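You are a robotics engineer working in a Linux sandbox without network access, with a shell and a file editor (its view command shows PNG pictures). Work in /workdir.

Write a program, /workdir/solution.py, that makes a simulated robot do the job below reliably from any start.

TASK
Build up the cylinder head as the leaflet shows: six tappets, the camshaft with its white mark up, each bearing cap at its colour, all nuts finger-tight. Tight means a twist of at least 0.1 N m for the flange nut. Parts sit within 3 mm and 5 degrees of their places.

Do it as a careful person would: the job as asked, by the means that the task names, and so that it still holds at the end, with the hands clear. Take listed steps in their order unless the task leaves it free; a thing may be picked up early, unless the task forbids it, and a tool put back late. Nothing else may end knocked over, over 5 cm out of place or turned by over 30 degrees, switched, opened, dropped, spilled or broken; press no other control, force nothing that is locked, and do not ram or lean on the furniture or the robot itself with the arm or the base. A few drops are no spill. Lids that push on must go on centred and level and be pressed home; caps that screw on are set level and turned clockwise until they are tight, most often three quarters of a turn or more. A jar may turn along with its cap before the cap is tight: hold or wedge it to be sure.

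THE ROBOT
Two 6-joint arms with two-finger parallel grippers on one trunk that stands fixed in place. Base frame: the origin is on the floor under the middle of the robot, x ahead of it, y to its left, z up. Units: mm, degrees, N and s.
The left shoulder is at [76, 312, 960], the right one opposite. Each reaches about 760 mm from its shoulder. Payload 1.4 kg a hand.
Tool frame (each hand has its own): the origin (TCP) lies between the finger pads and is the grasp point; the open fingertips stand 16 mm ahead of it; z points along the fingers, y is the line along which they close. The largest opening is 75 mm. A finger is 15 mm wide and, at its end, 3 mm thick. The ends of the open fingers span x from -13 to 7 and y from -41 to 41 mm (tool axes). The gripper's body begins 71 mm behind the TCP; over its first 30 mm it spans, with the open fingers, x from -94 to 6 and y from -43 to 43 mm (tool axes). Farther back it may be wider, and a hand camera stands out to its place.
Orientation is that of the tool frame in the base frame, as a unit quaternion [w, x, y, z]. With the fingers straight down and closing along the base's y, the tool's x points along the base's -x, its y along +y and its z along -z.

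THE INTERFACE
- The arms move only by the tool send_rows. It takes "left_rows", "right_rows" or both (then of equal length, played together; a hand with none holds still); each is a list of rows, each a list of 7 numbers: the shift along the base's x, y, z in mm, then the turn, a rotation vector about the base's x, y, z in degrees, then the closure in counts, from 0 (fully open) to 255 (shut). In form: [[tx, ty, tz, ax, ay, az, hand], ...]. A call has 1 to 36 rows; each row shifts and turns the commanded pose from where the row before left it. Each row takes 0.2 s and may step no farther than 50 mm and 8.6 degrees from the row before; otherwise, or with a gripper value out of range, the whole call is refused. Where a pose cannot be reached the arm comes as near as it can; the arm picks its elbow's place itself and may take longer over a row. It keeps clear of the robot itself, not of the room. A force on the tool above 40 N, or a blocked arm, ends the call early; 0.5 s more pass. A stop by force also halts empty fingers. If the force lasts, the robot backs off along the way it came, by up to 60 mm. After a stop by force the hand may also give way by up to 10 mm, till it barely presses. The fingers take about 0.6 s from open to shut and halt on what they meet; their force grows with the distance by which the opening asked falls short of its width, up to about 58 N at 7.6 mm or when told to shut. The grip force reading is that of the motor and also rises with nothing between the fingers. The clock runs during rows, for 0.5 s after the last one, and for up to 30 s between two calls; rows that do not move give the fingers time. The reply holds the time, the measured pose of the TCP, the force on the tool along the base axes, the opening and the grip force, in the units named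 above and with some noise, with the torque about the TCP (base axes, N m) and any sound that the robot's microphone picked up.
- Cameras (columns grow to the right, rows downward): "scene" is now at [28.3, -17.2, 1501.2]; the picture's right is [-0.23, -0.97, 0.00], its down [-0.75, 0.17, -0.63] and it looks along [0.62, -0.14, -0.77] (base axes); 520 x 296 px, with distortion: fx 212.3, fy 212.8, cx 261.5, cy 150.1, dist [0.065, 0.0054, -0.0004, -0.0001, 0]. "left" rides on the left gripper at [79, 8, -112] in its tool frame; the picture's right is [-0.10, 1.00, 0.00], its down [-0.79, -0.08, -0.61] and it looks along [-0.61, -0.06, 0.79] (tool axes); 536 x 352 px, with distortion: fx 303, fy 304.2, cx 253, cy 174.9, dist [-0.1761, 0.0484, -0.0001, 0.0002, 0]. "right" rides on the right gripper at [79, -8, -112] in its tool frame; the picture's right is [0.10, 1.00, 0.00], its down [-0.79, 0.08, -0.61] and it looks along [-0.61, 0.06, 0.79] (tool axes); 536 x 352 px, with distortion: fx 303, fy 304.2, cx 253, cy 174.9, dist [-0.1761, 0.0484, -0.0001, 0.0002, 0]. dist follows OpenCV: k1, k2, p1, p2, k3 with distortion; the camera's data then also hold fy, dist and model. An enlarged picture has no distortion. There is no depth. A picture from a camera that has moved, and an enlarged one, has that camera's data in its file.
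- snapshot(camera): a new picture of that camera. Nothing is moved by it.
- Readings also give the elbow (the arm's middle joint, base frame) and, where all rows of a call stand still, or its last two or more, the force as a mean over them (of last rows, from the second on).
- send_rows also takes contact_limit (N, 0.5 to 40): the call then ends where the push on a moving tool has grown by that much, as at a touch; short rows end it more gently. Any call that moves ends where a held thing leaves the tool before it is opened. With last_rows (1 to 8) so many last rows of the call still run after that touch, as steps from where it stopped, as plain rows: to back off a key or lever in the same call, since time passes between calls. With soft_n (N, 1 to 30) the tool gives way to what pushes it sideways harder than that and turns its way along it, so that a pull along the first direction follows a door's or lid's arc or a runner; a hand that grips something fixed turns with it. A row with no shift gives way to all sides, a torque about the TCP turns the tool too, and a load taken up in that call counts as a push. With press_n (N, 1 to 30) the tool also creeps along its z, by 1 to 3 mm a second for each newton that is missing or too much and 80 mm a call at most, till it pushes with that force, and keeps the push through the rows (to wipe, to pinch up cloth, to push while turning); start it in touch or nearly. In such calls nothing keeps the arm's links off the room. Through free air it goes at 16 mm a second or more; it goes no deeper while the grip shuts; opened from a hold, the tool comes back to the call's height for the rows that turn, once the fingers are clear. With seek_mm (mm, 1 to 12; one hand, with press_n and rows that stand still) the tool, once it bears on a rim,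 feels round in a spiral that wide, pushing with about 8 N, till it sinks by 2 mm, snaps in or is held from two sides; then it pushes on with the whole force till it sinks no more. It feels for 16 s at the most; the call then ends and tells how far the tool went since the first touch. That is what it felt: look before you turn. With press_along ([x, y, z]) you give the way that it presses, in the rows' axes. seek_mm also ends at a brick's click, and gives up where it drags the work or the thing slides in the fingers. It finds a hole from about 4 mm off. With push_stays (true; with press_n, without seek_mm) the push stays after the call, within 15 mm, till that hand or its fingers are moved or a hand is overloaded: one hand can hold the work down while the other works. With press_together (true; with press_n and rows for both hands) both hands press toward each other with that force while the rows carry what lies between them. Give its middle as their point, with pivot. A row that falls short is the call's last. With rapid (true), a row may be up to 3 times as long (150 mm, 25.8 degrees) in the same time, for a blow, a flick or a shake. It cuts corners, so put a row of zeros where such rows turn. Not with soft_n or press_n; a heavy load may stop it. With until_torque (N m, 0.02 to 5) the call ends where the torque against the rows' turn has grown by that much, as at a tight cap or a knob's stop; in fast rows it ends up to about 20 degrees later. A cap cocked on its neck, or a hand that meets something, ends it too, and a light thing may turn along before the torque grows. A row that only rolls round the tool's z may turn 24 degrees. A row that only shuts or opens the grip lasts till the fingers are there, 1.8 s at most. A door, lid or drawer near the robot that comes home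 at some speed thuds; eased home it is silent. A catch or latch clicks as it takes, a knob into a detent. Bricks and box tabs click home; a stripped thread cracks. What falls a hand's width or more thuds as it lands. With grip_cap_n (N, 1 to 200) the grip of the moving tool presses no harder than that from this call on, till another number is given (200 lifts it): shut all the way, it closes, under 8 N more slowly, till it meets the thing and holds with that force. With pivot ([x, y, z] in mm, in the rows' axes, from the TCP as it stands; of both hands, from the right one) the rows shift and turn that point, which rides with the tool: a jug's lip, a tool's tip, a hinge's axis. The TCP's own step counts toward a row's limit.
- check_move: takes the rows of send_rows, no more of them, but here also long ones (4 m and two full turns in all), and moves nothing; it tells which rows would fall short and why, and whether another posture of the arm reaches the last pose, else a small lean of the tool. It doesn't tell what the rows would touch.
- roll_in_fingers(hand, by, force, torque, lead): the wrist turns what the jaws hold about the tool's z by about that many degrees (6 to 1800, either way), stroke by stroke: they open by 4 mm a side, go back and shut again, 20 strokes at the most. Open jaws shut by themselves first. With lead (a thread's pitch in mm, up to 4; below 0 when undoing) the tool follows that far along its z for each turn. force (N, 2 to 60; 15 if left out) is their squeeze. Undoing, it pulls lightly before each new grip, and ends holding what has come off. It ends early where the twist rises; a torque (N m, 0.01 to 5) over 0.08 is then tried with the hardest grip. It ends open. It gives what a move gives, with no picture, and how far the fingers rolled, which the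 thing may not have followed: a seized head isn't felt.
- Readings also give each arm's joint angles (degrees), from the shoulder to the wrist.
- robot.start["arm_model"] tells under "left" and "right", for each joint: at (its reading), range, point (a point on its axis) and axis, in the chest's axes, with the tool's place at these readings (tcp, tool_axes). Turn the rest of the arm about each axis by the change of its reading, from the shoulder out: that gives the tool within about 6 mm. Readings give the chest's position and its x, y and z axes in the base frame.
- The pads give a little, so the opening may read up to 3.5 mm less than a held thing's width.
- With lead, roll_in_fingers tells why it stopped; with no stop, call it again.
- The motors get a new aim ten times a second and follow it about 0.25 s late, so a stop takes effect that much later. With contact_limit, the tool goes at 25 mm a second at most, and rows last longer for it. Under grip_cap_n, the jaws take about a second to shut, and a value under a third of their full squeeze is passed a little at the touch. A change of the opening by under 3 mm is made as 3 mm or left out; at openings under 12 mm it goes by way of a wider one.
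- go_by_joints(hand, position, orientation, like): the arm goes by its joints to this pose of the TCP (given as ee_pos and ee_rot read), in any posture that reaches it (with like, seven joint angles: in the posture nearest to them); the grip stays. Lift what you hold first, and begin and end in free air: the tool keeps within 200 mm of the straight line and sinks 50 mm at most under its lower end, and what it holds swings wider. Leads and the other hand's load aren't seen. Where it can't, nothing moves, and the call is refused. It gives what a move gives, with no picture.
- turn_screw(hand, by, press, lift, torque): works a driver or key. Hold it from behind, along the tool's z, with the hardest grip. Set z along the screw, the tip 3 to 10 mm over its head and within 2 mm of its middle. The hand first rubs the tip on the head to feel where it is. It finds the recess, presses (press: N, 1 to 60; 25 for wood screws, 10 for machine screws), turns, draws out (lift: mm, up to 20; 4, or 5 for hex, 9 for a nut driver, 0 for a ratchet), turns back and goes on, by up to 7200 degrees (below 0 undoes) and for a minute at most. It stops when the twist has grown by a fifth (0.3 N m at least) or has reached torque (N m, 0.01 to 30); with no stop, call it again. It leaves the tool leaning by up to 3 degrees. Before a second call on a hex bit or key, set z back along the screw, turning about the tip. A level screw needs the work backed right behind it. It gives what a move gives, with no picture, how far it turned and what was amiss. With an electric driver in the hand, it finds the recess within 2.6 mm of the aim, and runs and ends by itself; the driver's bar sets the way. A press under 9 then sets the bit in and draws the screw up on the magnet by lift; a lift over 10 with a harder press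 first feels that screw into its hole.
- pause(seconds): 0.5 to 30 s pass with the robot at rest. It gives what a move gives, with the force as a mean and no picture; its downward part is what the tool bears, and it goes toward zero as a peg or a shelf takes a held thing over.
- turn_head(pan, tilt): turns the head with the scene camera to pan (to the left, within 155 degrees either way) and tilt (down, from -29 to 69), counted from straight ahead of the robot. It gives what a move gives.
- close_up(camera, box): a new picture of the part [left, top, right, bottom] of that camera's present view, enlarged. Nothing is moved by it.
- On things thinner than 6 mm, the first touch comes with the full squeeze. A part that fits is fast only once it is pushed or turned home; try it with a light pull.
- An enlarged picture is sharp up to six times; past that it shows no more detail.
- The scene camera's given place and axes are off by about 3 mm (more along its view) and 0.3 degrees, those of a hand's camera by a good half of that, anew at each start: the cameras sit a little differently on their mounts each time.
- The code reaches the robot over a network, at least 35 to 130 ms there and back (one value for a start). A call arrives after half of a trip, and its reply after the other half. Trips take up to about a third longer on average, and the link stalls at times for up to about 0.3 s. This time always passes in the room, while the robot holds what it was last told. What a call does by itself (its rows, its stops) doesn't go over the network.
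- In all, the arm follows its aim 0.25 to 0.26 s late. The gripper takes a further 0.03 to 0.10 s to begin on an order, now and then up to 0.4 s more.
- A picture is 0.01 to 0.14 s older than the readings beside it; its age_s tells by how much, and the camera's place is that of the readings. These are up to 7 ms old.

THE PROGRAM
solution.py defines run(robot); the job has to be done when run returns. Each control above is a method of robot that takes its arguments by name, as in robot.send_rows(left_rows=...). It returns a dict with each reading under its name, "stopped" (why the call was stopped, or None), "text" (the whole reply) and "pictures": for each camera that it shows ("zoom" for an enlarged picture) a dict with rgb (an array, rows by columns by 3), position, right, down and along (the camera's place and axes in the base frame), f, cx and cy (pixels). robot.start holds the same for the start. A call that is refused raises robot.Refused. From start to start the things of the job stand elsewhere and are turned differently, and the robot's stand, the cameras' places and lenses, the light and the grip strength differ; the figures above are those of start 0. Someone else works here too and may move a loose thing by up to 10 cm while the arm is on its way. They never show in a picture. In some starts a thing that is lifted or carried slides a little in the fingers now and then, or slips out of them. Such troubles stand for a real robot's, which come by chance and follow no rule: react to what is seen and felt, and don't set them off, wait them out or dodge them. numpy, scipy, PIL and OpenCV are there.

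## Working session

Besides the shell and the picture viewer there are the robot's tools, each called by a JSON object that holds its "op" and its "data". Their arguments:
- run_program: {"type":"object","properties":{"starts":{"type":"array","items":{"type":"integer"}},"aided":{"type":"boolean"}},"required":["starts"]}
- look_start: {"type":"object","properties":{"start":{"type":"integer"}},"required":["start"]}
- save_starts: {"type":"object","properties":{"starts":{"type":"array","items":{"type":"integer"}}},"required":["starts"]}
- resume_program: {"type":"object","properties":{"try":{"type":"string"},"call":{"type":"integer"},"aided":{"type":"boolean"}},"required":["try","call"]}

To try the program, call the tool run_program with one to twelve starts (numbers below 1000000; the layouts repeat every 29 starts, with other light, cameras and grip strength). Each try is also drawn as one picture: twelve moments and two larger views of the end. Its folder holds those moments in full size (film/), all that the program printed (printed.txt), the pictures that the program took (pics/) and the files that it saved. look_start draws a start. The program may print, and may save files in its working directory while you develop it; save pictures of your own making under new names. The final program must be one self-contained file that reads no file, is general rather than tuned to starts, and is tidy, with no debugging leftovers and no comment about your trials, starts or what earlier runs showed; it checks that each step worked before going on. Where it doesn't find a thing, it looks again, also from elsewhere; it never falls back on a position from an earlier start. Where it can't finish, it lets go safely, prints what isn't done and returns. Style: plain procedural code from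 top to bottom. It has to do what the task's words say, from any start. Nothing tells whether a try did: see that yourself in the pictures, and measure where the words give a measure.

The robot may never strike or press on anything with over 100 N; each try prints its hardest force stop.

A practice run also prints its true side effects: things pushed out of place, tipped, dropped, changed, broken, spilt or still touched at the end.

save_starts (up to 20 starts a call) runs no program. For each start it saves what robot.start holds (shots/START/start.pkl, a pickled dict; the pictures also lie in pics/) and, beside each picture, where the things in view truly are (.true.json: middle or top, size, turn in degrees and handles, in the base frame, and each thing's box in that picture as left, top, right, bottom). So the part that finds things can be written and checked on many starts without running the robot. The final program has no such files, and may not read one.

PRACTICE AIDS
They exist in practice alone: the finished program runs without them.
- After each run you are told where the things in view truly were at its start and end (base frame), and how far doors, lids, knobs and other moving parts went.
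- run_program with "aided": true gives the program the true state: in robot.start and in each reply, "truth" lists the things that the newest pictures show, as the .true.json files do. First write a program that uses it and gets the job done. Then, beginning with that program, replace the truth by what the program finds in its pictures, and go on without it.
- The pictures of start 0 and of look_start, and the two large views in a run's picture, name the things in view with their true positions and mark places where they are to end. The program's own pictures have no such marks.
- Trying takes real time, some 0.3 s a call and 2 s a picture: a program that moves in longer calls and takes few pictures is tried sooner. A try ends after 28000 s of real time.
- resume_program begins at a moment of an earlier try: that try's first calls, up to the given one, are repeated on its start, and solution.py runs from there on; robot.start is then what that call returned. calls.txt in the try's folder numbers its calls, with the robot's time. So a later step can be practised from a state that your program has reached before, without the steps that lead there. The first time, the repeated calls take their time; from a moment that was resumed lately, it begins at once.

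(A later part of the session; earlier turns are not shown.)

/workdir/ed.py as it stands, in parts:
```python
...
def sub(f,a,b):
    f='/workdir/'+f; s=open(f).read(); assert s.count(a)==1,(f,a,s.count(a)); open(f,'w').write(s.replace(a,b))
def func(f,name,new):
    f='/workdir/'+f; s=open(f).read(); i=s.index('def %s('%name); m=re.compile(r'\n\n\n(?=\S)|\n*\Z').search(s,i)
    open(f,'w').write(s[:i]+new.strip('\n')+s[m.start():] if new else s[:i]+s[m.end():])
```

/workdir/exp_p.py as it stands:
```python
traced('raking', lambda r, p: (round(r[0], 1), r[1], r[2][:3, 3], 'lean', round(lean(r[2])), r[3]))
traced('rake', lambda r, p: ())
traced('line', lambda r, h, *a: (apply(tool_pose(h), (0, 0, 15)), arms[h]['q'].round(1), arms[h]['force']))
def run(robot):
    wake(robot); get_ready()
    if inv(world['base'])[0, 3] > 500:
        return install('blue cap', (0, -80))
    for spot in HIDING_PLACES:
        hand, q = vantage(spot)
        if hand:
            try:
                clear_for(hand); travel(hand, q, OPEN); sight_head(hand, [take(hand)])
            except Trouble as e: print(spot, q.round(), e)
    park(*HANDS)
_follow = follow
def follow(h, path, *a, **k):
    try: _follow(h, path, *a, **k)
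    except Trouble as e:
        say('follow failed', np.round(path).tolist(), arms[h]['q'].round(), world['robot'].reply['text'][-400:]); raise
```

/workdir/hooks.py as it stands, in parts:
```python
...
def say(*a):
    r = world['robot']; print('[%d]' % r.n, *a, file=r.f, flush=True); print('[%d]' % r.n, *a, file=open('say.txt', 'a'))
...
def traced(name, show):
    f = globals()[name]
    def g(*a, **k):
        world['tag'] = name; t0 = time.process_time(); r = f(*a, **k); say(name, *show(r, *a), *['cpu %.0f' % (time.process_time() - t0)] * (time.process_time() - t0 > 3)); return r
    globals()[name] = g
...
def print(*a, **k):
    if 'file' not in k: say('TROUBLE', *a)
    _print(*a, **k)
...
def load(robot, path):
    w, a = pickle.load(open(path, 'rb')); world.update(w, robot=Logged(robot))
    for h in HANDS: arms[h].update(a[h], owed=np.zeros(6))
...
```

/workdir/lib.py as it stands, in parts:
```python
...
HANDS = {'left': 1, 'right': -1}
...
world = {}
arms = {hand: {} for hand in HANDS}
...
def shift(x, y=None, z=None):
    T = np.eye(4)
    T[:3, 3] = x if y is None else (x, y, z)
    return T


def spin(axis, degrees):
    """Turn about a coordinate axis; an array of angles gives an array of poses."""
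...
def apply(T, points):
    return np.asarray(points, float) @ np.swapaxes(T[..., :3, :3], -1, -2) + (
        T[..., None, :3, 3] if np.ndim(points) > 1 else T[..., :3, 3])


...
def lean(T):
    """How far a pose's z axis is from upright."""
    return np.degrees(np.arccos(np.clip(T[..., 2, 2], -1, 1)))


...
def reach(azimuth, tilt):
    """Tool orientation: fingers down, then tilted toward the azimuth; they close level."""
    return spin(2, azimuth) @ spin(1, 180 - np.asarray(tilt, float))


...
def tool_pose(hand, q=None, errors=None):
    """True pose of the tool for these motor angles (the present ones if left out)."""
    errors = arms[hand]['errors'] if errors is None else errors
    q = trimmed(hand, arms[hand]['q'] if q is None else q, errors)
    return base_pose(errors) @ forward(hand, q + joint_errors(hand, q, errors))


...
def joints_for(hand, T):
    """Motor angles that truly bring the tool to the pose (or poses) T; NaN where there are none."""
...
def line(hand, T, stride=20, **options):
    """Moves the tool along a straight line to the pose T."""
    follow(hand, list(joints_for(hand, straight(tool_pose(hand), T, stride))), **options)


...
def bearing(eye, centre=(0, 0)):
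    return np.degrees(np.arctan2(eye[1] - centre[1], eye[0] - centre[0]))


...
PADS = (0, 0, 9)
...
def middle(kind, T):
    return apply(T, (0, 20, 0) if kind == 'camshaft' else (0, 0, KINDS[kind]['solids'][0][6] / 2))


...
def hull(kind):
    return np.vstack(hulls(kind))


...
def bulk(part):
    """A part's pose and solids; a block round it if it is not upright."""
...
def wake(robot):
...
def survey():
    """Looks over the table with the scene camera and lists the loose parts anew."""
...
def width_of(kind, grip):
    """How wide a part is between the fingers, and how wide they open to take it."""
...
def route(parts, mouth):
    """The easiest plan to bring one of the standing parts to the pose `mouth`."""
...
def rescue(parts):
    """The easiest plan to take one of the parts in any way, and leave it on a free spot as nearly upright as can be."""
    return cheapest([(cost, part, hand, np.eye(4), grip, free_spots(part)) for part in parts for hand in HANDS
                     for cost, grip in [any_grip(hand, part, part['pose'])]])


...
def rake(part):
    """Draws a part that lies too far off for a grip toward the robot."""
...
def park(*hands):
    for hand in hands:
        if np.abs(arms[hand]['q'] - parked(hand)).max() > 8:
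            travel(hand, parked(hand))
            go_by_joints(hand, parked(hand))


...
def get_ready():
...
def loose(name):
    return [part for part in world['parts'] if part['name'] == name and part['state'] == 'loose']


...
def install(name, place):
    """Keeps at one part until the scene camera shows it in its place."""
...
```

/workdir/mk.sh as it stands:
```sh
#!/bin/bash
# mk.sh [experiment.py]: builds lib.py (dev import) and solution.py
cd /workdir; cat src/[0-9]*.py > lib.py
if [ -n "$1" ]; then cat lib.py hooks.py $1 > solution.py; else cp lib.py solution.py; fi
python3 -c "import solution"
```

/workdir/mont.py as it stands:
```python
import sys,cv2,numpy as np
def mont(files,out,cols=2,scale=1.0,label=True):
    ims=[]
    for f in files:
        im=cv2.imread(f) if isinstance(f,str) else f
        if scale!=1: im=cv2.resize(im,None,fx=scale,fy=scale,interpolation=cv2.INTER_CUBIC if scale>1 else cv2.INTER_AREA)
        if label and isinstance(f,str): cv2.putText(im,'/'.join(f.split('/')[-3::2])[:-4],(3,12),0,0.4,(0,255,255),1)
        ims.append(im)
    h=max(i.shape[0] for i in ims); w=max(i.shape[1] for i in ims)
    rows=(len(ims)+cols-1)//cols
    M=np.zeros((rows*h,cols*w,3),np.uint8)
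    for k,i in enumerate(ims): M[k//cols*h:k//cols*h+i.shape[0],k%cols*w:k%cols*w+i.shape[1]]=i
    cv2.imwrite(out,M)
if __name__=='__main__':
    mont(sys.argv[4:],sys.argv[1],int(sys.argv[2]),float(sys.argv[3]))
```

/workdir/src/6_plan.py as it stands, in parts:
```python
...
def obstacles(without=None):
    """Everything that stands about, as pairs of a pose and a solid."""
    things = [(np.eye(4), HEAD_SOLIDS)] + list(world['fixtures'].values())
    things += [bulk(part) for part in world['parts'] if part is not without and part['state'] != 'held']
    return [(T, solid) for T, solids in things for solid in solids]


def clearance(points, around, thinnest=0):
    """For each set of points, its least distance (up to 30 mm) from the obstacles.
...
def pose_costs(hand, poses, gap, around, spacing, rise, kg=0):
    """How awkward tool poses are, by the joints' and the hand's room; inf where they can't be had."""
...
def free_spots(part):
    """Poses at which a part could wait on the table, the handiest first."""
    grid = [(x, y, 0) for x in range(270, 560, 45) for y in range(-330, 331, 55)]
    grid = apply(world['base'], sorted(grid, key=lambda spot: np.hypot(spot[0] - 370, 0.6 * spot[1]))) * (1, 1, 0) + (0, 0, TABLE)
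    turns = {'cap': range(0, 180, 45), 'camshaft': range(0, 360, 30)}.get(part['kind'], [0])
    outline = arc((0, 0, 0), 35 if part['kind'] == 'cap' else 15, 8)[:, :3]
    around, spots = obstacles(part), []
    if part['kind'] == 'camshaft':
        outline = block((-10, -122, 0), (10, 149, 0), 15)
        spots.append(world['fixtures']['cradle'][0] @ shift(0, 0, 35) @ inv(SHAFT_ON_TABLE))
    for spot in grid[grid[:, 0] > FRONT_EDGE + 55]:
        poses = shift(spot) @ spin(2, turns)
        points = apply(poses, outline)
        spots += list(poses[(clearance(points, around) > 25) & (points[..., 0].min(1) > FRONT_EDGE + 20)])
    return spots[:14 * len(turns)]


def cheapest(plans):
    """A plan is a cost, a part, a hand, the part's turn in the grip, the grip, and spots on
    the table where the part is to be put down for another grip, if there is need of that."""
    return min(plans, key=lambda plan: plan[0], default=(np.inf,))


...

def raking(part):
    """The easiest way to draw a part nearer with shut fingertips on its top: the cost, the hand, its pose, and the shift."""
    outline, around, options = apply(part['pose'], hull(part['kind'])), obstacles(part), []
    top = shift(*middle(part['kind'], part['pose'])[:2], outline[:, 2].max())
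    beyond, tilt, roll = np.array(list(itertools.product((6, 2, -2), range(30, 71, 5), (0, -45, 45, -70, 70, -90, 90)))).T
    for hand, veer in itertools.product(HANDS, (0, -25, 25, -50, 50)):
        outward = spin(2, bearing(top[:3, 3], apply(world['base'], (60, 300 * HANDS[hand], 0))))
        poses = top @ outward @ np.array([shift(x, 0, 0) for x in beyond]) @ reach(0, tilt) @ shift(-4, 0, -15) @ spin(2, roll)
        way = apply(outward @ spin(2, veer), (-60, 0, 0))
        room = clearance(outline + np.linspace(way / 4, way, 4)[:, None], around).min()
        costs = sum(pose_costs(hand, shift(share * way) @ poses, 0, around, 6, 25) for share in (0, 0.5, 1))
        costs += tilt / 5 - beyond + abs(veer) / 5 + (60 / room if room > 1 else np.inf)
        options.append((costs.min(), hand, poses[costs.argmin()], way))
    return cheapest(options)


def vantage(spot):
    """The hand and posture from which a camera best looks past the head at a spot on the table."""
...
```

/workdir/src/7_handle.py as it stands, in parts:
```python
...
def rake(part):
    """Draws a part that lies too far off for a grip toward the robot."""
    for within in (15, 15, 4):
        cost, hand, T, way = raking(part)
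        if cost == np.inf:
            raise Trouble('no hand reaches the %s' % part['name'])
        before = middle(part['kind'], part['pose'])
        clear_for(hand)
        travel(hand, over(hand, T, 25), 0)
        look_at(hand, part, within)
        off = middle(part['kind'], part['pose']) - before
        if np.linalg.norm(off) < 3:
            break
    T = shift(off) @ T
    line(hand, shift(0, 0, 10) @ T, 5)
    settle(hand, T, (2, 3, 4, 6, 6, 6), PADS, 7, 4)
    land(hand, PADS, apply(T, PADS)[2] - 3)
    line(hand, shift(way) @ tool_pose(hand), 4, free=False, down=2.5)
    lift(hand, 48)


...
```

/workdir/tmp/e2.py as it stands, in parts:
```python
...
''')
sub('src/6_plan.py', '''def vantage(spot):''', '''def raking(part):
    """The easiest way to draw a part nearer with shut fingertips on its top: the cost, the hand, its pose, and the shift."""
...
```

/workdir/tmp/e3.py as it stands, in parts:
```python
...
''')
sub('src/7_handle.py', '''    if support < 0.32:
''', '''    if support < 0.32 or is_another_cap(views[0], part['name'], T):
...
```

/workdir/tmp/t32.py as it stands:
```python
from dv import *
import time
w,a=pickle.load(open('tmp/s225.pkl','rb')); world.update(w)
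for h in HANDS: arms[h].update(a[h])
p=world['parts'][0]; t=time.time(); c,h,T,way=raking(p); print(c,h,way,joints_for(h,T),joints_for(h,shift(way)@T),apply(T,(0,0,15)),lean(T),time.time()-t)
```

View /workdir/runs/061_start225/film.png

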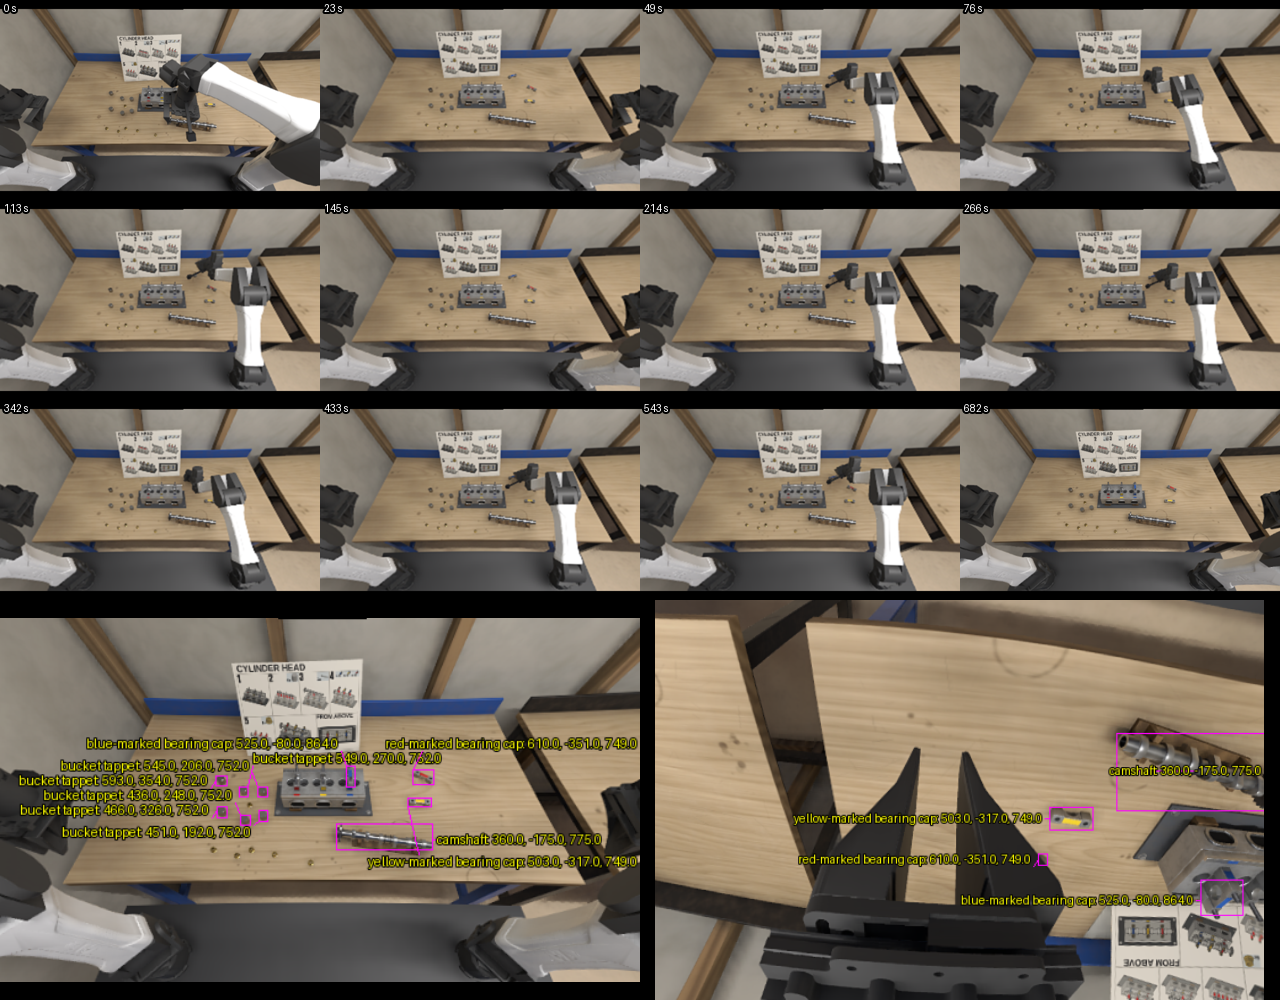

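```bash
cd /workdir && grep -v -E "nudge|sight|lead|raking|lie_of|newly|route none|rake cpu" runs/061_start225/say.txt | cut -c1-150 | sed -n 41,120p; cat tmp/v.py; sed -n 1,8p <(grep -E "^(48|49|50|51|52|53) " runs/061_start225/log.txt | cut -c1-250)
```

```text
[164] line [ 139.08 -241.84  -88.05] [  9.3  65.1  90.  -30.2  91.  -68.4] [ 5.8  0.2 -3.1]
[176] recognise {'camshaft': [[-167, -188]], 'cap': [[85, -351], [194, -232], [-23, -316]], 'tappet': [[68, 353], [-89, 248], [-74, 192], [20, 206], [
[180] look_at True 0.66 [ 195.19 -236.3   -84.24] lean 1 cpu 3
[185] look_at True 0.69 [ 195.77 -233.5   -83.77] lean 0 cpu 3
[186] line [ 204.81 -236.87  -55.28] [  9.9  73.4  65.3 -17.7  95.  -68.7] [-6.2 -1.6  2.9]
[187] settle 0.45 [ 192.08 -234.4   -56.53]
[188] land [ 189.45 -234.82  -64.78] [-0.02  1.77 -0.61  0.08  0.06 -0.05]
[189] line [ 137.08 -241.44  -88.23] [ 10.2  65.7  90.8 -32.9  94.  -68.3] [ 4.4 -0.6 -3.5]
[203] recognise {'camshaft': [[-167, -188]], 'cap': [[85, -351], [193, -233], [-23, -316]], 'tappet': [[68, 354], [-89, 248], [-74, 192], [20, 206], [
[207] look_at True 0.64 [ 193.76 -236.81  -83.93] lean 1 cpu 3
[212] look_at True 0.7 [ 194.65 -232.96  -83.62] lean 0 cpu 3
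[215] look_at True 0.73 [ 194.54 -232.62  -83.79] lean 0
[216] line [ 203.72 -233.22  -57.53] [ 10.3  73.5  65.4 -17.9  95.1 -68.5] [-5.8 -0.8  2.3]
[217] settle 0.41 [ 190.12 -232.6   -57.83]
[218] land [ 188.4  -232.89  -64.64] [-0.01  1.55 -0.48 -0.12  0.15  0.01]
[219] line [ 136.74 -241.55  -88.27] [ 10.3  65.7  90.8 -32.9  94.4 -68.4] [ 4.5 -0.4 -3.7]
[232] recognise {'camshaft': [[-167, -188]], 'cap': [[85, -351], [191, -233], [-23, -316]], 'tappet': [[68, 354], [-89, 248], [-74, 192], [20, 206], [
[236] look_at True 0.66 [ 191.51 -234.89  -84.01] lean 1 cpu 3
[241] look_at True 0.69 [ 192.94 -233.14  -83.81] lean 0 cpu 3
[242] line [ 202.73 -235.25  -58.71] [ 10.1  73.5  66.1 -18.6  95.1 -68.7] [-6.  -1.5  4.3]
[243] settle 0.76 [ 189.18 -235.2   -56.77]
[244] land [ 186.86 -235.56  -63.51] [ 0.04  1.62 -0.74 -0.09  0.13 -0.01]
[245] line [ 134.95 -242.4   -88.12] [  9.4  64.5  91.2 -30.4  91.4 -68.3] [ 5.   0.9 -2.6]
[257] recognise {'camshaft': [[-167, -188]], 'cap': [[85, -351], [190, -233], [-23, -316]], 'tappet': [[68, 353], [-89, 248], [-74, 192], [20, 206], [
[261] look_at True 0.66 [ 191.29 -235.22  -84.29] lean 1 cpu 3
[266] look_at True 0.69 [ 192.05 -234.41  -83.87] lean 0 cpu 3
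[267] line [ 201.7  -235.77  -54.42] [ 10.1  72.5  67.1 -18.8  95.  -68.6] [-6.4 -1.4  2.8]
[268] settle 0.51 [ 188.81 -234.64  -55.95]
[269] land [ 186.69 -234.98  -64.94] [-0.01  1.49 -0.41  0.05  0.14 -0.07]
[270] line [ 135.39 -240.25  -88.29] [ 10.5  65.7  91.5 -34.1  94.4 -68.3] [ 5.1 -0.8 -2.5]
[283] recognise {'camshaft': [[-167, -188]], 'cap': [[84, -351], [187, -233], [-23, -316]], 'tappet': [[68, 354], [-90, 248], [-74, 192], [20, 206], [
[287] look_at True 0.66 [ 187.55 -237.19  -83.81] lean 1 cpu 3
[292] look_at True 0.7 [ 189.19 -235.59  -84.56] lean 1 cpu 3
[293] line [ 200.69 -235.6   -56.84] [ 1.4 72.5 62.4 -8.9 87.3 67.7] [-6.  -0.3  2.2]
[294] settle 0.76 [ 188.06 -235.88  -54.73]
[295] land [ 185.57 -235.91  -61.6 ] [-0.07  1.52 -0.69  0.18  0.16 -0.01]
[296] line [ 139.56 -240.59  -73.01] [  1.   62.8  88.9 -25.2  87.   67.7] [ 5.   0.9 -1.7]
[308] recognise {'camshaft': [[-167, -188]], 'cap': [[85, -351], [129, -241], [-23, -316]], 'tappet': [[68, 354], [-89, 248], [-74, 192], [20, 206], [
[311] look_at True 0.66 [ 129.6  -241.84  -83.53] lean 1 cpu 3
[314] look_at True 0.65 [ 128.57 -241.92  -83.58] lean 1 cpu 3
[315] line [ 141.75 -240.61  -51.44] [ 1.2 60.7 73.   6.6 87.8 66.5] [ 0.3 -0.6  2.1]
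[319] settle 2.08 [ 125.42 -242.08  -61.51]
[320] land [ 125.14 -242.06  -61.91] [-0.09  0.98 -0.08  0.03 -0.02 -0.05]
[321] line [  77.88 -245.31  -73.2 ] [ 0.9 51.9 95.9 -5.2 88.  66.5] [ 4.9  1.2 -1. ]
[333] recognise {'camshaft': [[-167, -188]], 'cap': [[85, -351], [67, -246], [-23, -316]], 'tappet': [[-89, 248], [68, 354], [-74, 192], [20, 206], [2
[333] route ===== blue cap [  67. -246.] -> [  0. -80.] right az -38 tilt 38 via None cost 27
[337] look_at True 0.64 [  65.26 -248.57  -81.98] lean 1 cpu 3
[338] line [  71.66 -252.1   -76.13] [ 11.1  61.1  66.4  31.5 119.   41.5] [-2.7 -1.   1.5]
[339] look_at True 0.69 [  66.66 -246.64  -82.02] lean 1
[340] settle 0.94 [  64.95 -245.6   -65.79]
[341] set_fingers 11.2
[343] look_at_load 0.65 [10.01  0.04 23.57]
[343] pick [ -6.21  -0.18  24.85   0.13 142.96   0.38] cpu 4
[343] attitude_for az 0 sink 22
[347] look_at_load 0.66 [10.    0.08 23.66]
[348] look_at_work 0.74 [ -2.65 -85.73  85.74  -0.18   1.07   0.09]
[349] line [  2.59 -80.4   84.59] [ 27.8  39.4  68.6  45.  107.3  22. ] [ 1.5 -0.7  1.9]
[350] look_at_load 0.67 [10.04  0.24 23.66]
[351] look_at_work 0.69 [  1.08 -80.86  72.05   0.04  -0.16  -0.13]
[353] settle 0.66 [  0.53 -79.56  62.32  -0.09   0.76   0.11]
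[354] look_at_load 0.67 [ 9.97  0.31 23.83]
[354] look_at_work 0.65 [  0.39 -79.81  61.78  -0.15   0.92   0.12]
[354] align True
[355] land [  0.13 -79.87  56.39  -0.43   1.47   0.13] [ 0.03  1.47  0.04 -0.05  0.15  0.04]
[356] look_at_load 0.68 [10.01  0.3  23.75]
[356] look_at_work 0.65 [  0.06 -80.01  56.41  -0.46   1.47   0.09]
[357] work_in [  0.67 -79.48  41.47  -0.17   0.75   0.12] [ 0.15  0.42  0.66  1.43 -0.05  0.12]
[358] look_at_load 0.67 [10.1   0.25 23.57]
[358] look_at_work 0.66 [  0.56 -79.85  41.78  -0.26   0.78   0.04]
[359] line [  3.92 -80.01  46.9 ] [ 27.8  40.6  75.4  36.7 107.1  22. ] [ 5.7  2.6 -0.3]
[361] let_go
from dv import *
import sys
run=glob.glob('runs/%s*'%sys.argv[1])[0]; ns=[int(a) for a in sys.argv[3:]]; cols=int(sys.argv[2])
have=sorted(int(f[-8:-4]) for f in glob.glob(run+'/my/*.pkl'))
ns=[min(have,key=lambda k:abs(k-n)) for n in ns]
mont([draw(myview(run+"/my/%04d.pkl"%n),(),min(1.3,3/cols),n) for n in ns],'tmp/a.png',cols)
48 send_rows {'right_rows': 4} t 67.9 ([740.7, -235.8, 752.0], [-6.2, -0.8, 3.9], [0.0, 0.09, 0.03], 0.0, 45.8, [10, 76, 0, 61, -15, 95, -69]) []
49 send_rows {'right_rows': 17} t 71.9 ([740.0, -233.2, 743.3], [-0.8, -0.5, 0.1], [-0.01, -0.01, -0.01], 0.0, 46.5, [10, 77, 0, 61, -16, 93, -69]) []
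50 send_rows {'right_rows': 17} t 75.9 ([742.7, -234.0, 747.1], [-2.4, 0.2, 0.4], [0.02, 0.01, 0.02], 0.0, 46.5, [10, 77, 0, 61, -18, 93, -69]) []
51 send_rows {'right_rows': 6} t 77.7 ([740.0, -233.8, 740.5], [-3.0, -0.1, 3.0], [0.01, 0.03, -0.01], 0.0, 45.7, [10, 77, 0, 61, -18, 93, -69]) []
52 send_rows {'right_rows': 16} t 81.5 ([670.7, -243.2, 723.0], [5.0, -0.3, -2.2], [0.02, 0.05, 0.03], 0.0, 46.2, [10, 67, 0, 88, -32, 93, -69]) []
53 send_rows {'right_rows': 5} t 83.1 ([672.6, -245.6, 768.6], [3.9, 0.9, -3.1], [0.03, -0.07, 0.03], 0.0, 45.9, [10, 60, 0, 90, -26, 93, -69]) []
```

```bash
cd /workdir && grep -E "^\[(283|287|292|308|311|314|333)\]" runs/061_start225/say.txt | grep -E "route|raking" | cut -c1-150; ./py tmp/v.py 061_start225 3 47 292 314; cat > tmp/t35.py <<'EOF'
from dv import *
w,a=pickle.load(open(sorted(glob.glob('runs/061_start225/states/*'))[0],'rb')); world.update(w)
for h in HANDS: arms[h].update(a[h])
p=[p for p in world['parts'] if p['name']=='blue cap'][0]; T0=p['pose']
for d in range(0,150,15):
    p['pose']=shift(-d,-.1*d,0)@T0; r=route([p],shift(0,-80,57.25)); print(d,r[0],r[0]<np.inf and (r[2],bool(r[5]),width_of('cap',r[4]),joints_for(r[2],p['pose']@r[3]@r[4]).round()), rescue([p])[0])
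EOF
./py tmp/t35.py
```

```text
[283] route none
[283] raking 15.7 right [ 182.17 -233.94  -59.03] lean 120 [-59.74  -5.62   0.  ]
[283] raking 15.7 right [ 182.17 -233.94  -59.03] lean 120 [-59.74  -5.62   0.  ]
[287] raking 15.9 right [ 182.58 -237.63  -63.52] lean 120 [-59.77  -5.28   0.  ]
[308] route none
[308] raking 10.2 right [ 127.31 -241.02  -56.58] lean 135 [-59.75  -5.43   0.  ]
[308] raking 10.2 right [ 127.31 -241.02  -56.58] lean 135 [-59.75  -5.43   0.  ]
[311] raking 10.2 right [ 127.83 -242.    -60.5 ] lean 135 [-59.76  -5.33   0.  ]
[333] route ===== blue cap [  67. -246.] -> [  0. -80.] right az -38 tilt 38 via None cost 27
0 inf False inf
15 inf False inf
30 inf False 16.92891617351286
45 inf False 10.68310906540887
60 inf False 19.886528506060806
75 inf False 7.15333551969474
90 inf False 5.419767708770697
105 50.26752052801635 ('right', False, (np.float64(12.0), np.float64(40.0)), array([ 13.,  67.,  56.,  32., 125.,  43.])) 4.609296029082269
120 37.14816351208338 ('right', False, (np.float64(12.0), np.float64(40.0)), array([ 13.,  63.,  65.,  27., 125.,  43.])) 3.5176633268982913
135 28.431171074880254 ('right', False, (np.float64(12.0), np.float64(40.0)), array([ 12.,  62.,  63.,  35., 120.,  44.])) 3.386365865247331
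```

View /workdir/tmp/a.png

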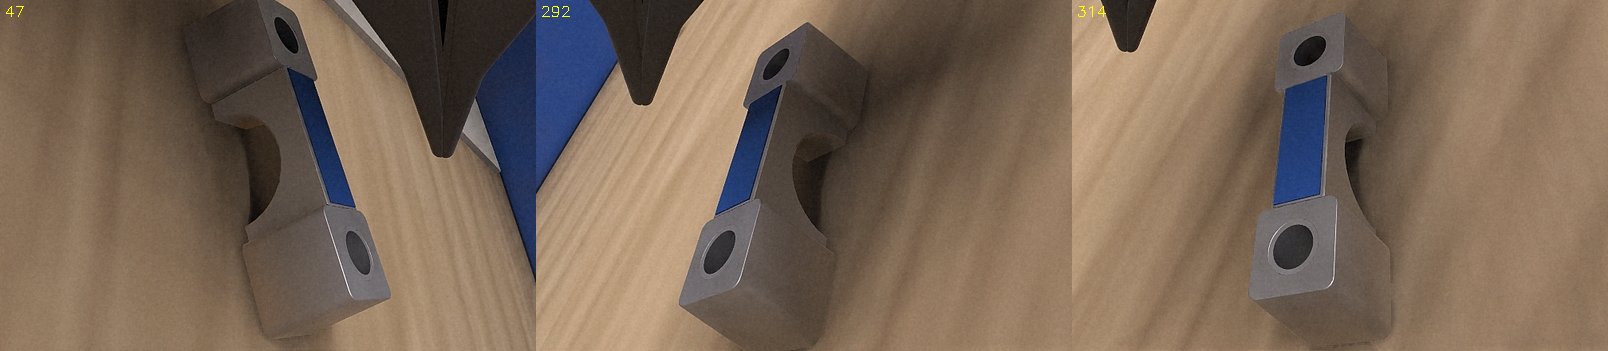

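```bash
cd /workdir && ls runs/058_start217/pics | wc -l; ls runs/058_start217/pics | sed -n '1,4p;$p'; ls runs/058_start217/film; python3 - <<'EOF'
import re
L=[l.split() for l in open('/workdir/runs/058_start217/calls.txt')]
s=''.join({'send_rows':'s','close_up':'c','pause':'p','go_by_joints':'G','turn_head':'H'}.get(l[3],'?') for l in L)
for i in range(0,1000,100): print(i+1,s[i:i+100])
EOF
```

```text
1534
000_left.json
000_left.png
000_right.json
000_right.png
999_zoom.png
00_0s.png
01_48s.png
02_104s.png
03_235s.png
04_376s.png
05_587s.png
06_805s.png
07_997s.png
08_1230s.png
09_1684s.png
10_2074s.png
11_2543s.png
1 GGHcccccccccccsppcspcsspGcspcsppcsspGcsppcscsscsppccsccsscscscscssssppGccsppcscssscsssspGcccccccccsp
101 cspGspcssppcsssspGcccccccccspcscsssscssppccsccsscscscsssspGccspcspGsppcspGsppcscssscsspccsccsscscscs
201 csssspGccspcspGspcssppcscsssssscsppccsccscscsssspGccspcspGspcspGsppcscssssscssscsspcssssspGsppcscsss
301 cssppccsccsscscscsssspGccsppccspGspccspGspcccspcccsppcsppGspcccspccspcssppccspGspcccspcccsssspGccccc
401 ccccspccspGspccspGspcccspcccsppcspGspcccspccsppcssppccspGspcccspcccspcspGspccccspccccssssspGcccccccc
501 cspccspGsppccccspGspcccspcccsppcspGspcccspccspcsspccsppGspcccspcccsppcsppGspccccspccccspGsssspGccccc
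601 ccccspccspGsppccspGsppcccspcccspcspGspcccspccspcssppccspGspcccspcccspcspGsppccccspccccssppcssppcssss
701 ppGcccccccccspccspGsppccccsppGspcccspcccspcspGsppcccspccspcssppccspGspcccspcccsssspGcccccccccsppccsp
801 pGspccspGspcccspcccspcspGspcccspccspcssppccspGspcccspcccspcspGspccccspccccspGssssppGcccccccccspccspG
901 spcccspGspcccspcccsppcsppGspcccspccsppcsspccsppGspcccspcccspcspGspccccspccccspcssspGcccccccccspcccsp
```

```bash
cd /workdir && python3 - <<'EOF'
import cv2,glob,os,json
from mont import mont
fs=[f'runs/058_start217/pics/{n:03d}_zoom.png' for n in range(255,520)]
fs=[f for f in fs if os.path.exists(f)]
print([int(f[-12:-9]) for f in fs])
print(open(fs[0][:-4]+'.json').read()[:400])
EOF
head -c 600 runs/058_start217/pics/999_zoom.json
```

```text
[258, 260, 268, 272, 273, 275, 276, 278, 280, 288, 289, 292, 299, 306, 308, 315, 319, 324, 335, 338, 342, 347, 348, 350, 351, 354, 357, 359, 366, 367, 371, 372, 379, 380, 386, 387, 388, 391, 392, 393, 397, 405, 406, 407, 410, 411, 414, 419, 420, 427, 428, 429, 432, 433, 434, 441, 442, 443, 444, 445, 446, 447, 448, 449, 453, 454, 460, 461, 467, 468, 469, 472, 473, 474, 479, 485, 486, 487, 490, 491, 495, 500, 501, 508, 509, 510, 513, 514, 515, 518]
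{"position": [345.5, 117.5, 850.1], "right": [-0.9065, 0.4083, -0.1079], "down": [-0.027, 0.1991, 0.9796], "along": [0.4215, 0.8909, -0.1694], "f": 767.7, "cx": 268.1, "cy": 441.7, "age_s": 0.087}
{"position": [435.2, -276.1, 909.8], "right": [-0.1112, 0.9895, -0.0917], "down": [0.3147, 0.1225, 0.9413], "along": [0.9427, 0.0758, -0.3251], "f": 255.0, "cx": 252.2, "cy": 174.2, "age_s": 0.098}
```

```bash
cd /workdir && python3 - <<'EOF'
import cv2,glob,os,json
from mont import mont
ims=[]
for n in (350,351,354,357,359,366,367,372,380,386,388,393,397,405,407,411):
    f=f'runs/058_start217/pics/{n:03d}_zoom.png'; im=cv2.resize(cv2.imread(f),(400,250)); j=json.load(open(f[:-4]+'.json'))
    cv2.putText(im,'%d %s'%(n,[round(x) for x in j['position']]),(4,16),0,.5,(0,255,255),1); ims.append(im)
mont(ims,'tmp/a.png',4)
EOF
```

```text
(no output)
```

View /workdir/tmp/a.png

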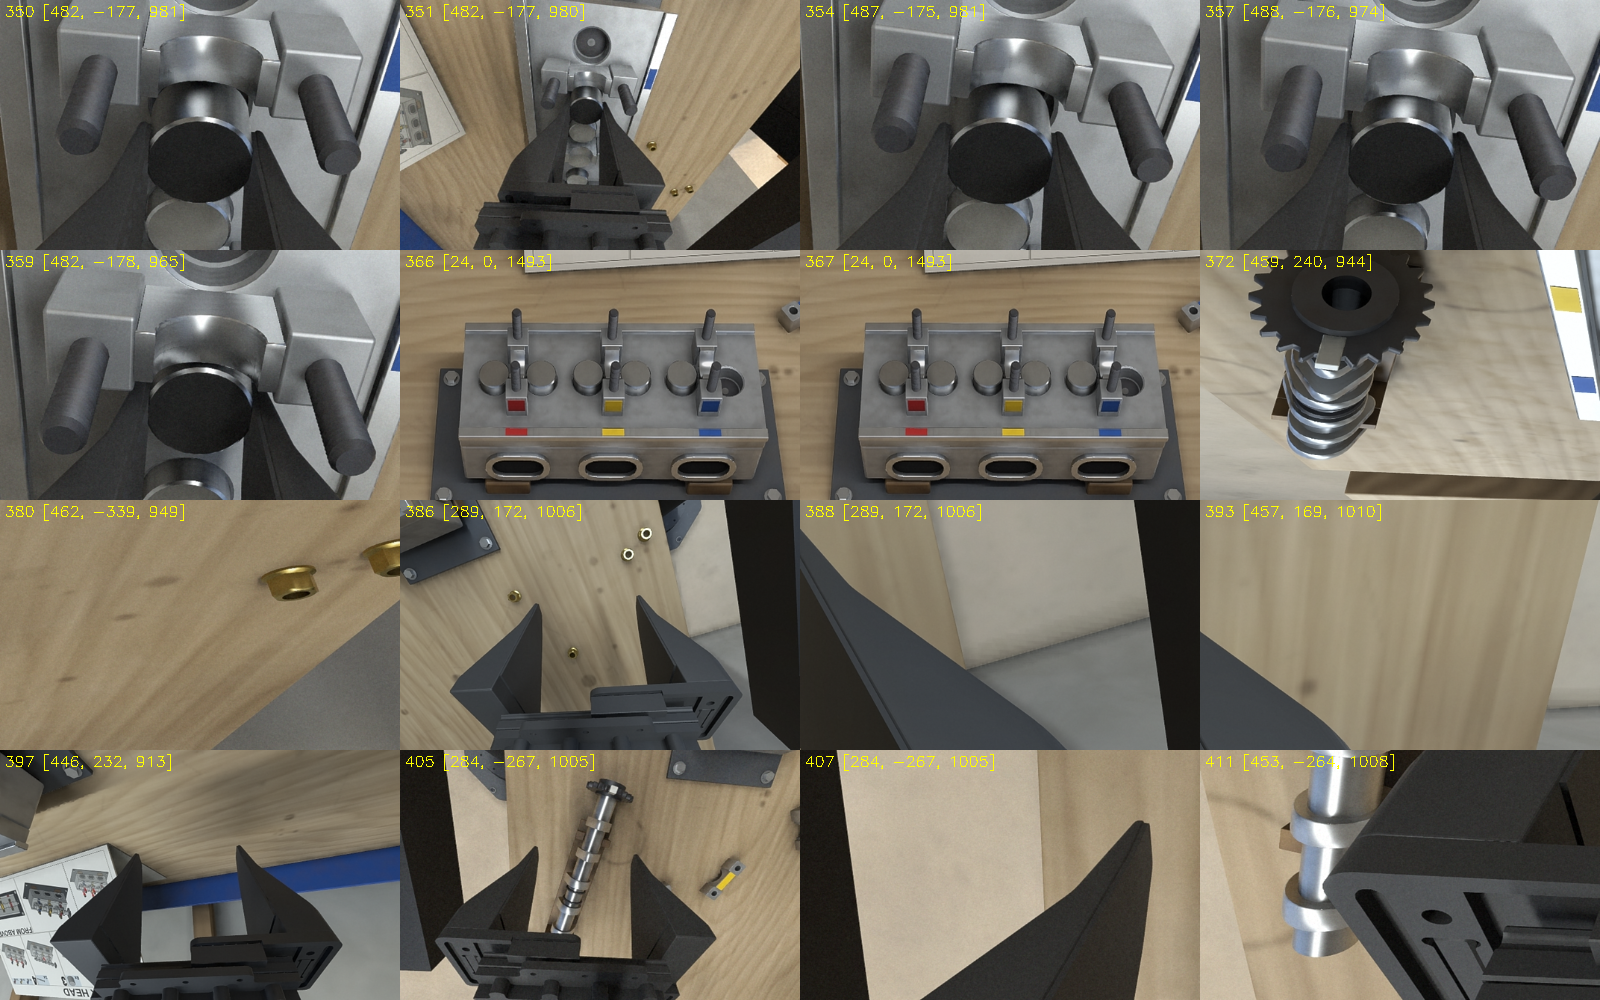

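```bash
cd /workdir && cat > tmp/e4.py <<'EOF'
from ed import *
func('src/6_plan.py','raking','''
def raking(part):
    """The easiest way to draw a part nearer with shut fingertips over its far edge: the cost, the hand, its pose, and the shift."""
    outline, around, options = apply(part['pose'], hull(part['kind'])), obstacles(part), []
    top, (T, solids) = shift(*middle(part['kind'], part['pose'])[:2], outline[:, 2].max()), bulk(part)
    beyond, tilt, roll = np.array(list(itertools.product((8, 5, 2), range(30, 71, 5), (0, -45, 45, -70, 70, -90, 90)))).T
    for hand, veer in itertools.product(HANDS, (0, -25, 25, -50, 50)):
        outward = spin(2, bearing(top[:3, 3], apply(world['base'], (60, 300 * HANDS[hand], 0))))
        edge = (clearance(apply(top @ outward, [[(x, 0, -2)] for x in range(50)]), [(T, solid) for solid in solids]) > 0).argmax()
        poses = top @ outward @ np.array([shift(edge + x, 0, 0) for x in beyond]) @ reach(0, tilt) @ shift(-4, 0, -15) @ spin(2, roll)
        way = apply(outward @ spin(2, veer), (-70, 0, 0))
        room = clearance(outline + np.linspace(way / 4, way, 4)[:, None], around).min()
        costs = sum(pose_costs(hand, shift(share * way) @ poses, 0, around, 6, 25) for share in (0, 0.5, 1))
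        costs += tilt / 5 + 60 / beyond + abs(veer) / 5 + (60 / room if room > 1 else np.inf)
        options.append((costs.min(), hand, poses[costs.argmin()], way))
    return cheapest(options)
''')
sub('src/7_handle.py','''apply(T, PADS)[2] - 3)
    line(hand, shift(way)''','''apply(T, PADS)[2] - 5)
    line(hand, shift(way)''')
sub('src/6_plan.py','for y in range(-330, 331, 55)]','for y in range(-440, 441, 55)]')
EOF
./py tmp/e4.py; ./mk.sh exp_p.py; ./py tmp/t32.py; ./py tmp/t35.py;  K=cap E=0,3 ./py tmp/r.py 0 6 15 21 22
```

```text
47.522277330729146 right [-69.68  -6.67   0.  ] [ 10.94  81.11  56.08 -20.4   94.89 -67.75] [ 11.43  67.4   88.86 -39.2   95.37 -67.61] [ 214.43 -229.75  -66.23] 110.0 0.4229264259338379
0 inf False inf
15 inf False inf
30 53.78434280494332 ('right', True, (np.float64(66.00103765703601), 75.0), array([  3.,  72.,  57.,   4.,  77., -10.])) 16.92891617351286
45 47.53853569683933 ('right', True, (np.float64(66.00103765703601), 75.0), array([  3.,  67.,  66.,  -1.,  77., -10.])) 10.68310906540887
60 56.74195513749127 ('right', True, (np.float64(66.00103765703601), 75.0), array([  4.,  70.,  55.,  18.,  79., -12.])) 19.886528506060806
75 44.008762151125204 ('right', True, (np.float64(66.00103765703601), 75.0), array([  4.,  65.,  65.,  13.,  79., -12.])) 7.15333551969474
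90 42.27519434020116 ('right', True, (np.float64(66.00103765703601), 75.0), array([  4.,  62.,  72.,   9.,  79., -12.])) 5.419767708770697
105 41.464722660512734 ('right', True, (np.float64(66.00103765703601), 75.0), array([  4.,  61.,  71.,  16.,  81., -13.])) 4.609296029082269
120 35.55721532815603 ('right', True, (np.float64(12.0), np.float64(40.0)), array([ 13.,  63.,  65.,  27., 125.,  43.])) 3.5176633268982913
135 28.431171074880254 ('right', False, (np.float64(12.0), np.float64(40.0)), array([ 12.,  62.,  63.,  35., 120.,  44.])) 3.386365865247331
0 (625, -50) e 0  tap: cam: cap: r30>l50@0 r55[q41]>r45@0 none nut: 4s
0 (625, -50) e 1  tap: cam: cap: r30>l50@0 r55>r45@0 none nut: 4s
0 (625, -50) e 2  tap: cam: cap: r38>l55@0(14 q53) FAIL[(130.0, -253.0, -39)]r55@0 none nut: 4s
6 (575, 0) e 0  tap: cam: cap: r30>l38@0 r45@0 r55[q40]>r38@0 nut: 4s
6 (575, 0) e 1  tap: cam: cap: r20>l38@0 r45@0 r55>r38@0 nut: 4s
6 (575, 0) e 2  tap: cam: cap: r38>l45@0 r50@0 FAIL[(171.0, -396.0, -143)]r45@0 nut: 4s
15 (575, -50) e 0  tap: cam: cap: r30>l38@0 r38@0 r55[q37]>r30@0 nut: 4s
15 (575, -50) e 1  tap: cam: cap: r30>l38@0 r38@0 r55>r30@0 nut: 4s
15 (575, -50) e 2  tap: cam: cap: r30>l50@0 r45@0 FAIL[(183.0, -253.0, -41)]r38@0 nut: 4s
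21 (525, 100) e 0  tap: cam: cap: r38>l20@0 r10>l30@0 r55[q38]>l38@0 nut: 6s
21 (525, 100) e 1  tap: cam: cap: r38>l20@0 r10>l30@0 r55>l30@0 nut: 7s
21 (525, 100) e 2  tap: cam: cap: r20>l30@0 r50>l30@0 FAIL[(206.0, -212.0, 155)]l38@0 nut: 6s
22 (525, 0) e 0  tap: cam: cap: r20>l30@0 r38@0 r50R65>r30@0 nut: 4s
22 (525, 0) e 1  tap: cam: cap: r10>l30@0 r38@0 r50R65>r30@0 nut: 4s
22 (525, 0) e 2  tap: cam: cap: r20>l38@0 r45@0 FAIL[(201.0, -232.0, 110)]r38@0 nut: 4s
```

```bash
cd /workdir && cat > exp_p.py <<'EOF'
traced('raking', lambda r, p: (round(r[0], 1), r[1], r[2][:3, 3], 'lean', round(lean(r[2])), r[3]))
traced('rake', lambda r, p: ())
traced('line', lambda r, h, *a: (apply(tool_pose(h), (0, 0, 15)), arms[h]['q'].round(1), arms[h]['force']))
def run(robot):
    wake(robot); get_ready()
    install('blue cap', (0, -80))
    for name in ('tappet', 'red cap', 'nut'):
        part = max(loose(name), key=lambda p: p['pose'][0, 3]); say('RAKE', name, part['pose'][:3, 3])
        try: rake(part)
        except Trouble as e: print(e)
        park(*HANDS); survey()
EOF
./mk.sh exp_p.py
```

```text
(no output)
```

{"op": "run_program", "data": {"starts": [196]}}

```text
start 196: the program ran to its end; ended at 288 s after 185 calls; force stops 0; side effects: none; picture: runs/062_start196/film.png
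truly, at the start (base frame, mm): bucket tappet middle [451.0, 192.0, 752.0], turned 42.0 degrees; bucket tappet middle [436.0, 248.0, 752.0], turned -58.0 degrees; bucket tappet middle [466.0, 326.0, 752.0], turned -142.0 degrees; bucket tappet middle [545.0, 206.0, 752.0], turned 158.0 degrees; bucket tappet middle [549.0, 270.0, 752.0], turned -77.0 degrees; bucket tappet middle [593.0, 354.0, 752.0], turned -56.0 degrees; camshaft middle [360.0, -175.0, 775.0], turned -99.0 degrees; red-marked bearing cap middle [610.0, -351.0, 749.0], turned -35.0 degrees; yellow-marked bearing cap middle [503.0, -317.0, 749.0], turned -4.0 degrees; blue-marked bearing cap middle [726.0, -232.0, 749.0], turned 20.0 degrees; flange nut middle [324.0, 144.0, 745.0], turned -29.0 degrees; flange nut middle [320.0, 255.0, 745.0], turned 154.0 degrees; flange nut middle [339.0, 327.0, 745.0], turned -6.0 degrees; flange nut middle [298.0, 36.0, 745.0], turned -62.0 degrees; flange nut middle [496.0, 244.0, 745.0], turned 45.0 degrees; flange nut middle [338.0, 215.0, 745.0], turned -7.0 degrees
truly, at the end (base frame, mm): bucket tappet middle [451.0, 192.0, 752.0], turned 42.0 degrees; bucket tappet middle [436.0, 248.0, 752.0], turned -58.0 degrees; bucket tappet middle [466.0, 326.0, 752.0], turned -142.0 degrees; bucket tappet middle [545.0, 206.0, 752.0], turned 158.0 degrees; bucket tappet middle [549.0, 270.0, 752.0], turned -77.0 degrees; bucket tappet middle [544.0, 327.0, 752.0], turned -24.0 degrees; camshaft middle [360.0, -175.0, 775.0], turned -99.0 degrees; red-marked bearing cap middle [537.0, -340.0, 749.0], turned -33.0 degrees; yellow-marked bearing cap middle [503.0, -317.0, 749.0], turned -4.0 degrees; blue-marked bearing cap middle [525.0, -80.0, 864.0],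 turned 90.0 degrees; flange nut middle [324.0, 144.0, 745.0], turned -29.0 degrees; flange nut middle [320.0, 255.0, 745.0], turned 154.0 degrees; flange nut middle [339.0, 327.0, 745.0], turned -6.0 degrees; flange nut middle [298.0, 36.0, 745.0], turned -62.0 degrees; flange nut middle [338.0, 215.0, 745.0], turned -7.0 degrees
```

```bash
cd /workdir; cat runs/062_start196/printed.txt; grep -v -E "nudge|sight|lead|lie_of|newly|rake cpu|look_at_load" runs/062_start196/say.txt | cut -c1-170 | sed -n 6,90p
```

```text
[38] route none RESCUE
[38] route none
[38] raking 36.0 right [ 203.14 -230.82  -61.13] lean 110 [-69.62  -7.27   0.  ]
[38] raking 36.0 right [ 203.14 -230.82  -61.13] lean 110 [-69.62  -7.27   0.  ]
[42] look_at True 0.66 [ 203.19 -234.21  -83.12] lean 0
[42] raking 41.7 right [ 205.45 -233.99  -65.05] lean 110 [-69.66  -6.92   0.  ]
[45] look_at True 0.65 [ 202.88 -231.91  -83.32] lean 0
[46] line [ 218.9  -232.72  -60.72] [ 10.   78.9  59.3 -21.4  94.8 -69. ] [-6.3 -1.8  3.9]
[48] settle 0.87 [ 207.12 -231.69  -56.61]
[49] land [ 204.4  -232.1   -66.38] [-0.07  1.85 -0.55  0.51 -0.04 -0.02]
[50] line [ 149.88 -239.31  -71.04] [  9.1  67.   90.7 -40.6  90.  -68.3] [ 4.8 -0.5 -0.4]
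[62] recognise {'camshaft': [[-167, -188]], 'cap': [[85, -351], [132, -242], [-23, -316]], 'tappet': [[68, 353], [-89, 248], [-75, 192], [20, 205], [24, 270], [-59, 326]]
[62] route ===== blue cap [ 132. -242.] -> [0. 0.] right az 19 tilt 45 via [ -72. -219.] cost 10 RESCUE
[62] route ===== blue cap [ 132. -242.] -> [  0. -80.] right az 19 tilt 45 via [ -72. -219.] cost 47
[66] look_at True 0.58 [ 130.43 -243.24  -82.5 ] lean 1
[67] line [ 134.98 -243.63  -63.39] [  3.2  64.   63.4  14.5  80.1 -11.9] [ 0.  -1.3  2.2]
[68] look_at True 0.56 [ 130.78 -242.1   -82.45] lean 1
[70] settle 0.95 [ 125.07 -244.44  -52.96]
[71] line [ 135.67 -243.08  -84.25] [  3.4  66.8  62.8  12.6  80.9 -11.6] [-4.5  0.2  2.2]
[72] look_at True 0.64 [ 131.03 -241.96  -82.24] lean 1
[73] settle 0.94 [ 124.08 -244.06  -73.87]
[74] set_fingers 65.5
[76] pick [ -0.39   8.14  16.98  99.47 101.2  -41.51]
[76] landing [ -71.99 -218.53  -88.  ] lean 0 tilt 45
[82] line [ -70.12 -215.6   -83.93] [ -1.6  52.1  87.7  50.7  45.4 -95.1] [-4.   1.3  4.1]
[84] let_go
[84] put_down
[84] route ===== blue cap [ -70. -218.] -> [  0. -80.] right az 0 tilt 38 via None cost 17
[89] look_at True 0.63 [ -70.37 -216.95  -81.39] lean 1
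[90] line [ -62.38 -216.94  -78.51] [ 13.4  34.1 123.3  -8.2  98.5   8. ] [1.  0.2 2.3]
[91] look_at True 0.65 [ -68.48 -216.03  -81.78] lean 1
[91] settle 0.74 [ -71.72 -217.11  -66.77]
[92] set_fingers 11.2
[94] pick [ -3.55  -0.14  23.85  -0.64 141.76  -0.86]
[94] attitude_for az 0 sink 22
[100] look_at_work 0.7 [  1.85 -78.95  99.03   1.25  -0.74   0.1 ]
[101] line [  8.65 -79.06  84.22] [ 27.9  39.4  69.5  42.4 107.8  21.4] [ 0.5 -0.8  1.6]
[103] look_at_work 0.67 [  2.34 -79.6   72.84   0.63  -0.47   0.07]
[107] settle 0.95 [  0.18 -79.88  61.01   0.09   0.9    0.19]
[108] look_at_work 0.59 [  0.05 -80.09  60.67  -0.1    1.02   0.32]
[108] align True
[109] land [ -0.16 -80.15  52.31  -0.5    1.8    0.33] [-0.04  1.13  0.15 -0.1   0.15 -0.  ]
[110] look_at_work 0.58 [ -0.18 -80.22  52.23  -0.5    1.78   0.34]
[111] line [  7.25 -80.07  46.58] [ 27.9  41.2  74.8  36.2 108.   22. ] [3.5 2.  0.5]
[113] let_go
[118] RAKE tappet [ 68.17 353.33 -88.06]
[118] raking 19.3 left [ 86.05 355.14 -49.06] lean 150 [-69.65  -7.01   0.  ]
[122] look_at True 0.45 [ 65.54 357.62 -76.61] lean 1
[122] raking 19.2 left [ 82.4  359.46 -49.46] lean 150 [-69.59  -7.6    0.  ]
[125] look_at True 0.46 [ 66.5  355.9  -75.44] lean 1
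[126] line [ 86.86 360.83 -55.2 ] [ -3.   52.6  76.4  20.7  91.2 -38.8] [-4.   0.2  1.7]
[127] settle 0.63 [ 86.8  357.98 -39.19]
[128] land [ 82.27 357.73 -53.22] [-0.01  1.43 -0.28  0.2  -0.02 -0.03]
[129] line [ 10.22 353.49 -77.58] [ -2.8  42.  102.    7.9  90.6 -38.8] [ 3.8  1.2 -0.5]
[130] rake
[140] recognise {'camshaft': [[-167, -188]], 'cap': [[85, -351], [-23, -316]], 'tappet': [[-89, 248], [-75, 192], [19, 326], [24, 270], [20, 205], [-59, 326]], 'nut': [[-
[140] RAKE red cap [  84.5  -350.52  -88.06]
[140] raking 23.9 right [  94.14 -351.42  -55.45] lean 145 [-69.71   6.42   0.  ]
[144] look_at True 0.61 [  84.15 -353.31  -80.89] lean 1
[144] raking 23.8 right [  93.78 -354.25  -57.17] lean 145 [-69.67   6.77   0.  ]
[147] look_at True 0.6 [  84.4  -353.15  -80.7 ] lean 1
[148] line [ 101.9  -354.07  -60.54] [-9.3 58.6 72.2 21.6 88.7 66. ] [-5.3  1.6  1.8]
[151] settle 0.78 [  95.35 -354.38  -53.11]
[152] land [  92.43 -353.92  -61.71] [-0.    1.45 -0.13  0.   -0.13  0.02]
[153] line [  31.85 -347.2   -78.02] [-9.7 47.6 99.1  6.4 88.9 65.6] [ 4.7  0.8 -0.3]
[164] recognise {'camshaft': [[-167, -188]], 'cap': [[12, -339], [-23, -316]], 'tappet': [[-90, 248], [-74, 192], [19, 326], [20, 205], [24, 270], [-59, 326]], 'nut': [[-
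[164] RAKE nut [-29.2  243.03 -88.  ]
[164] raking 31.9 left [-17.34 241.48 -62.  ] lean 150 [-59.09  37.53   0.  ]
[167] look_at True 0.6 [-29.58 244.39 -83.67] lean 0
[168] line [-10.62 241.6  -67.74] [  6.9  36.9 108.2   4.4  88.9   2.5] [ 0.4 -0.5  1.4]
[172] settle 0.49 [-13.94 242.36 -54.31]
[173] land [-19.54 243.03 -67.79] [-0.06  1.08 -0.32  0.02 -0.02  0.02]
[174] line [-72.44 278.51 -81.93] [  1.9  29.7 125.7  -4.7  86.3  -2.4] [ 4.4 -1.6 -1. ]
[175] rake
[185] recognise {'camshaft': [[-167, -188]], 'cap': [[12, -339], [-23, -316]], 'tappet': [[-89, 249], [-74, 192], [18, 326], [20, 205], [24, 270], [-59, 326]], 'nut': [[-
```

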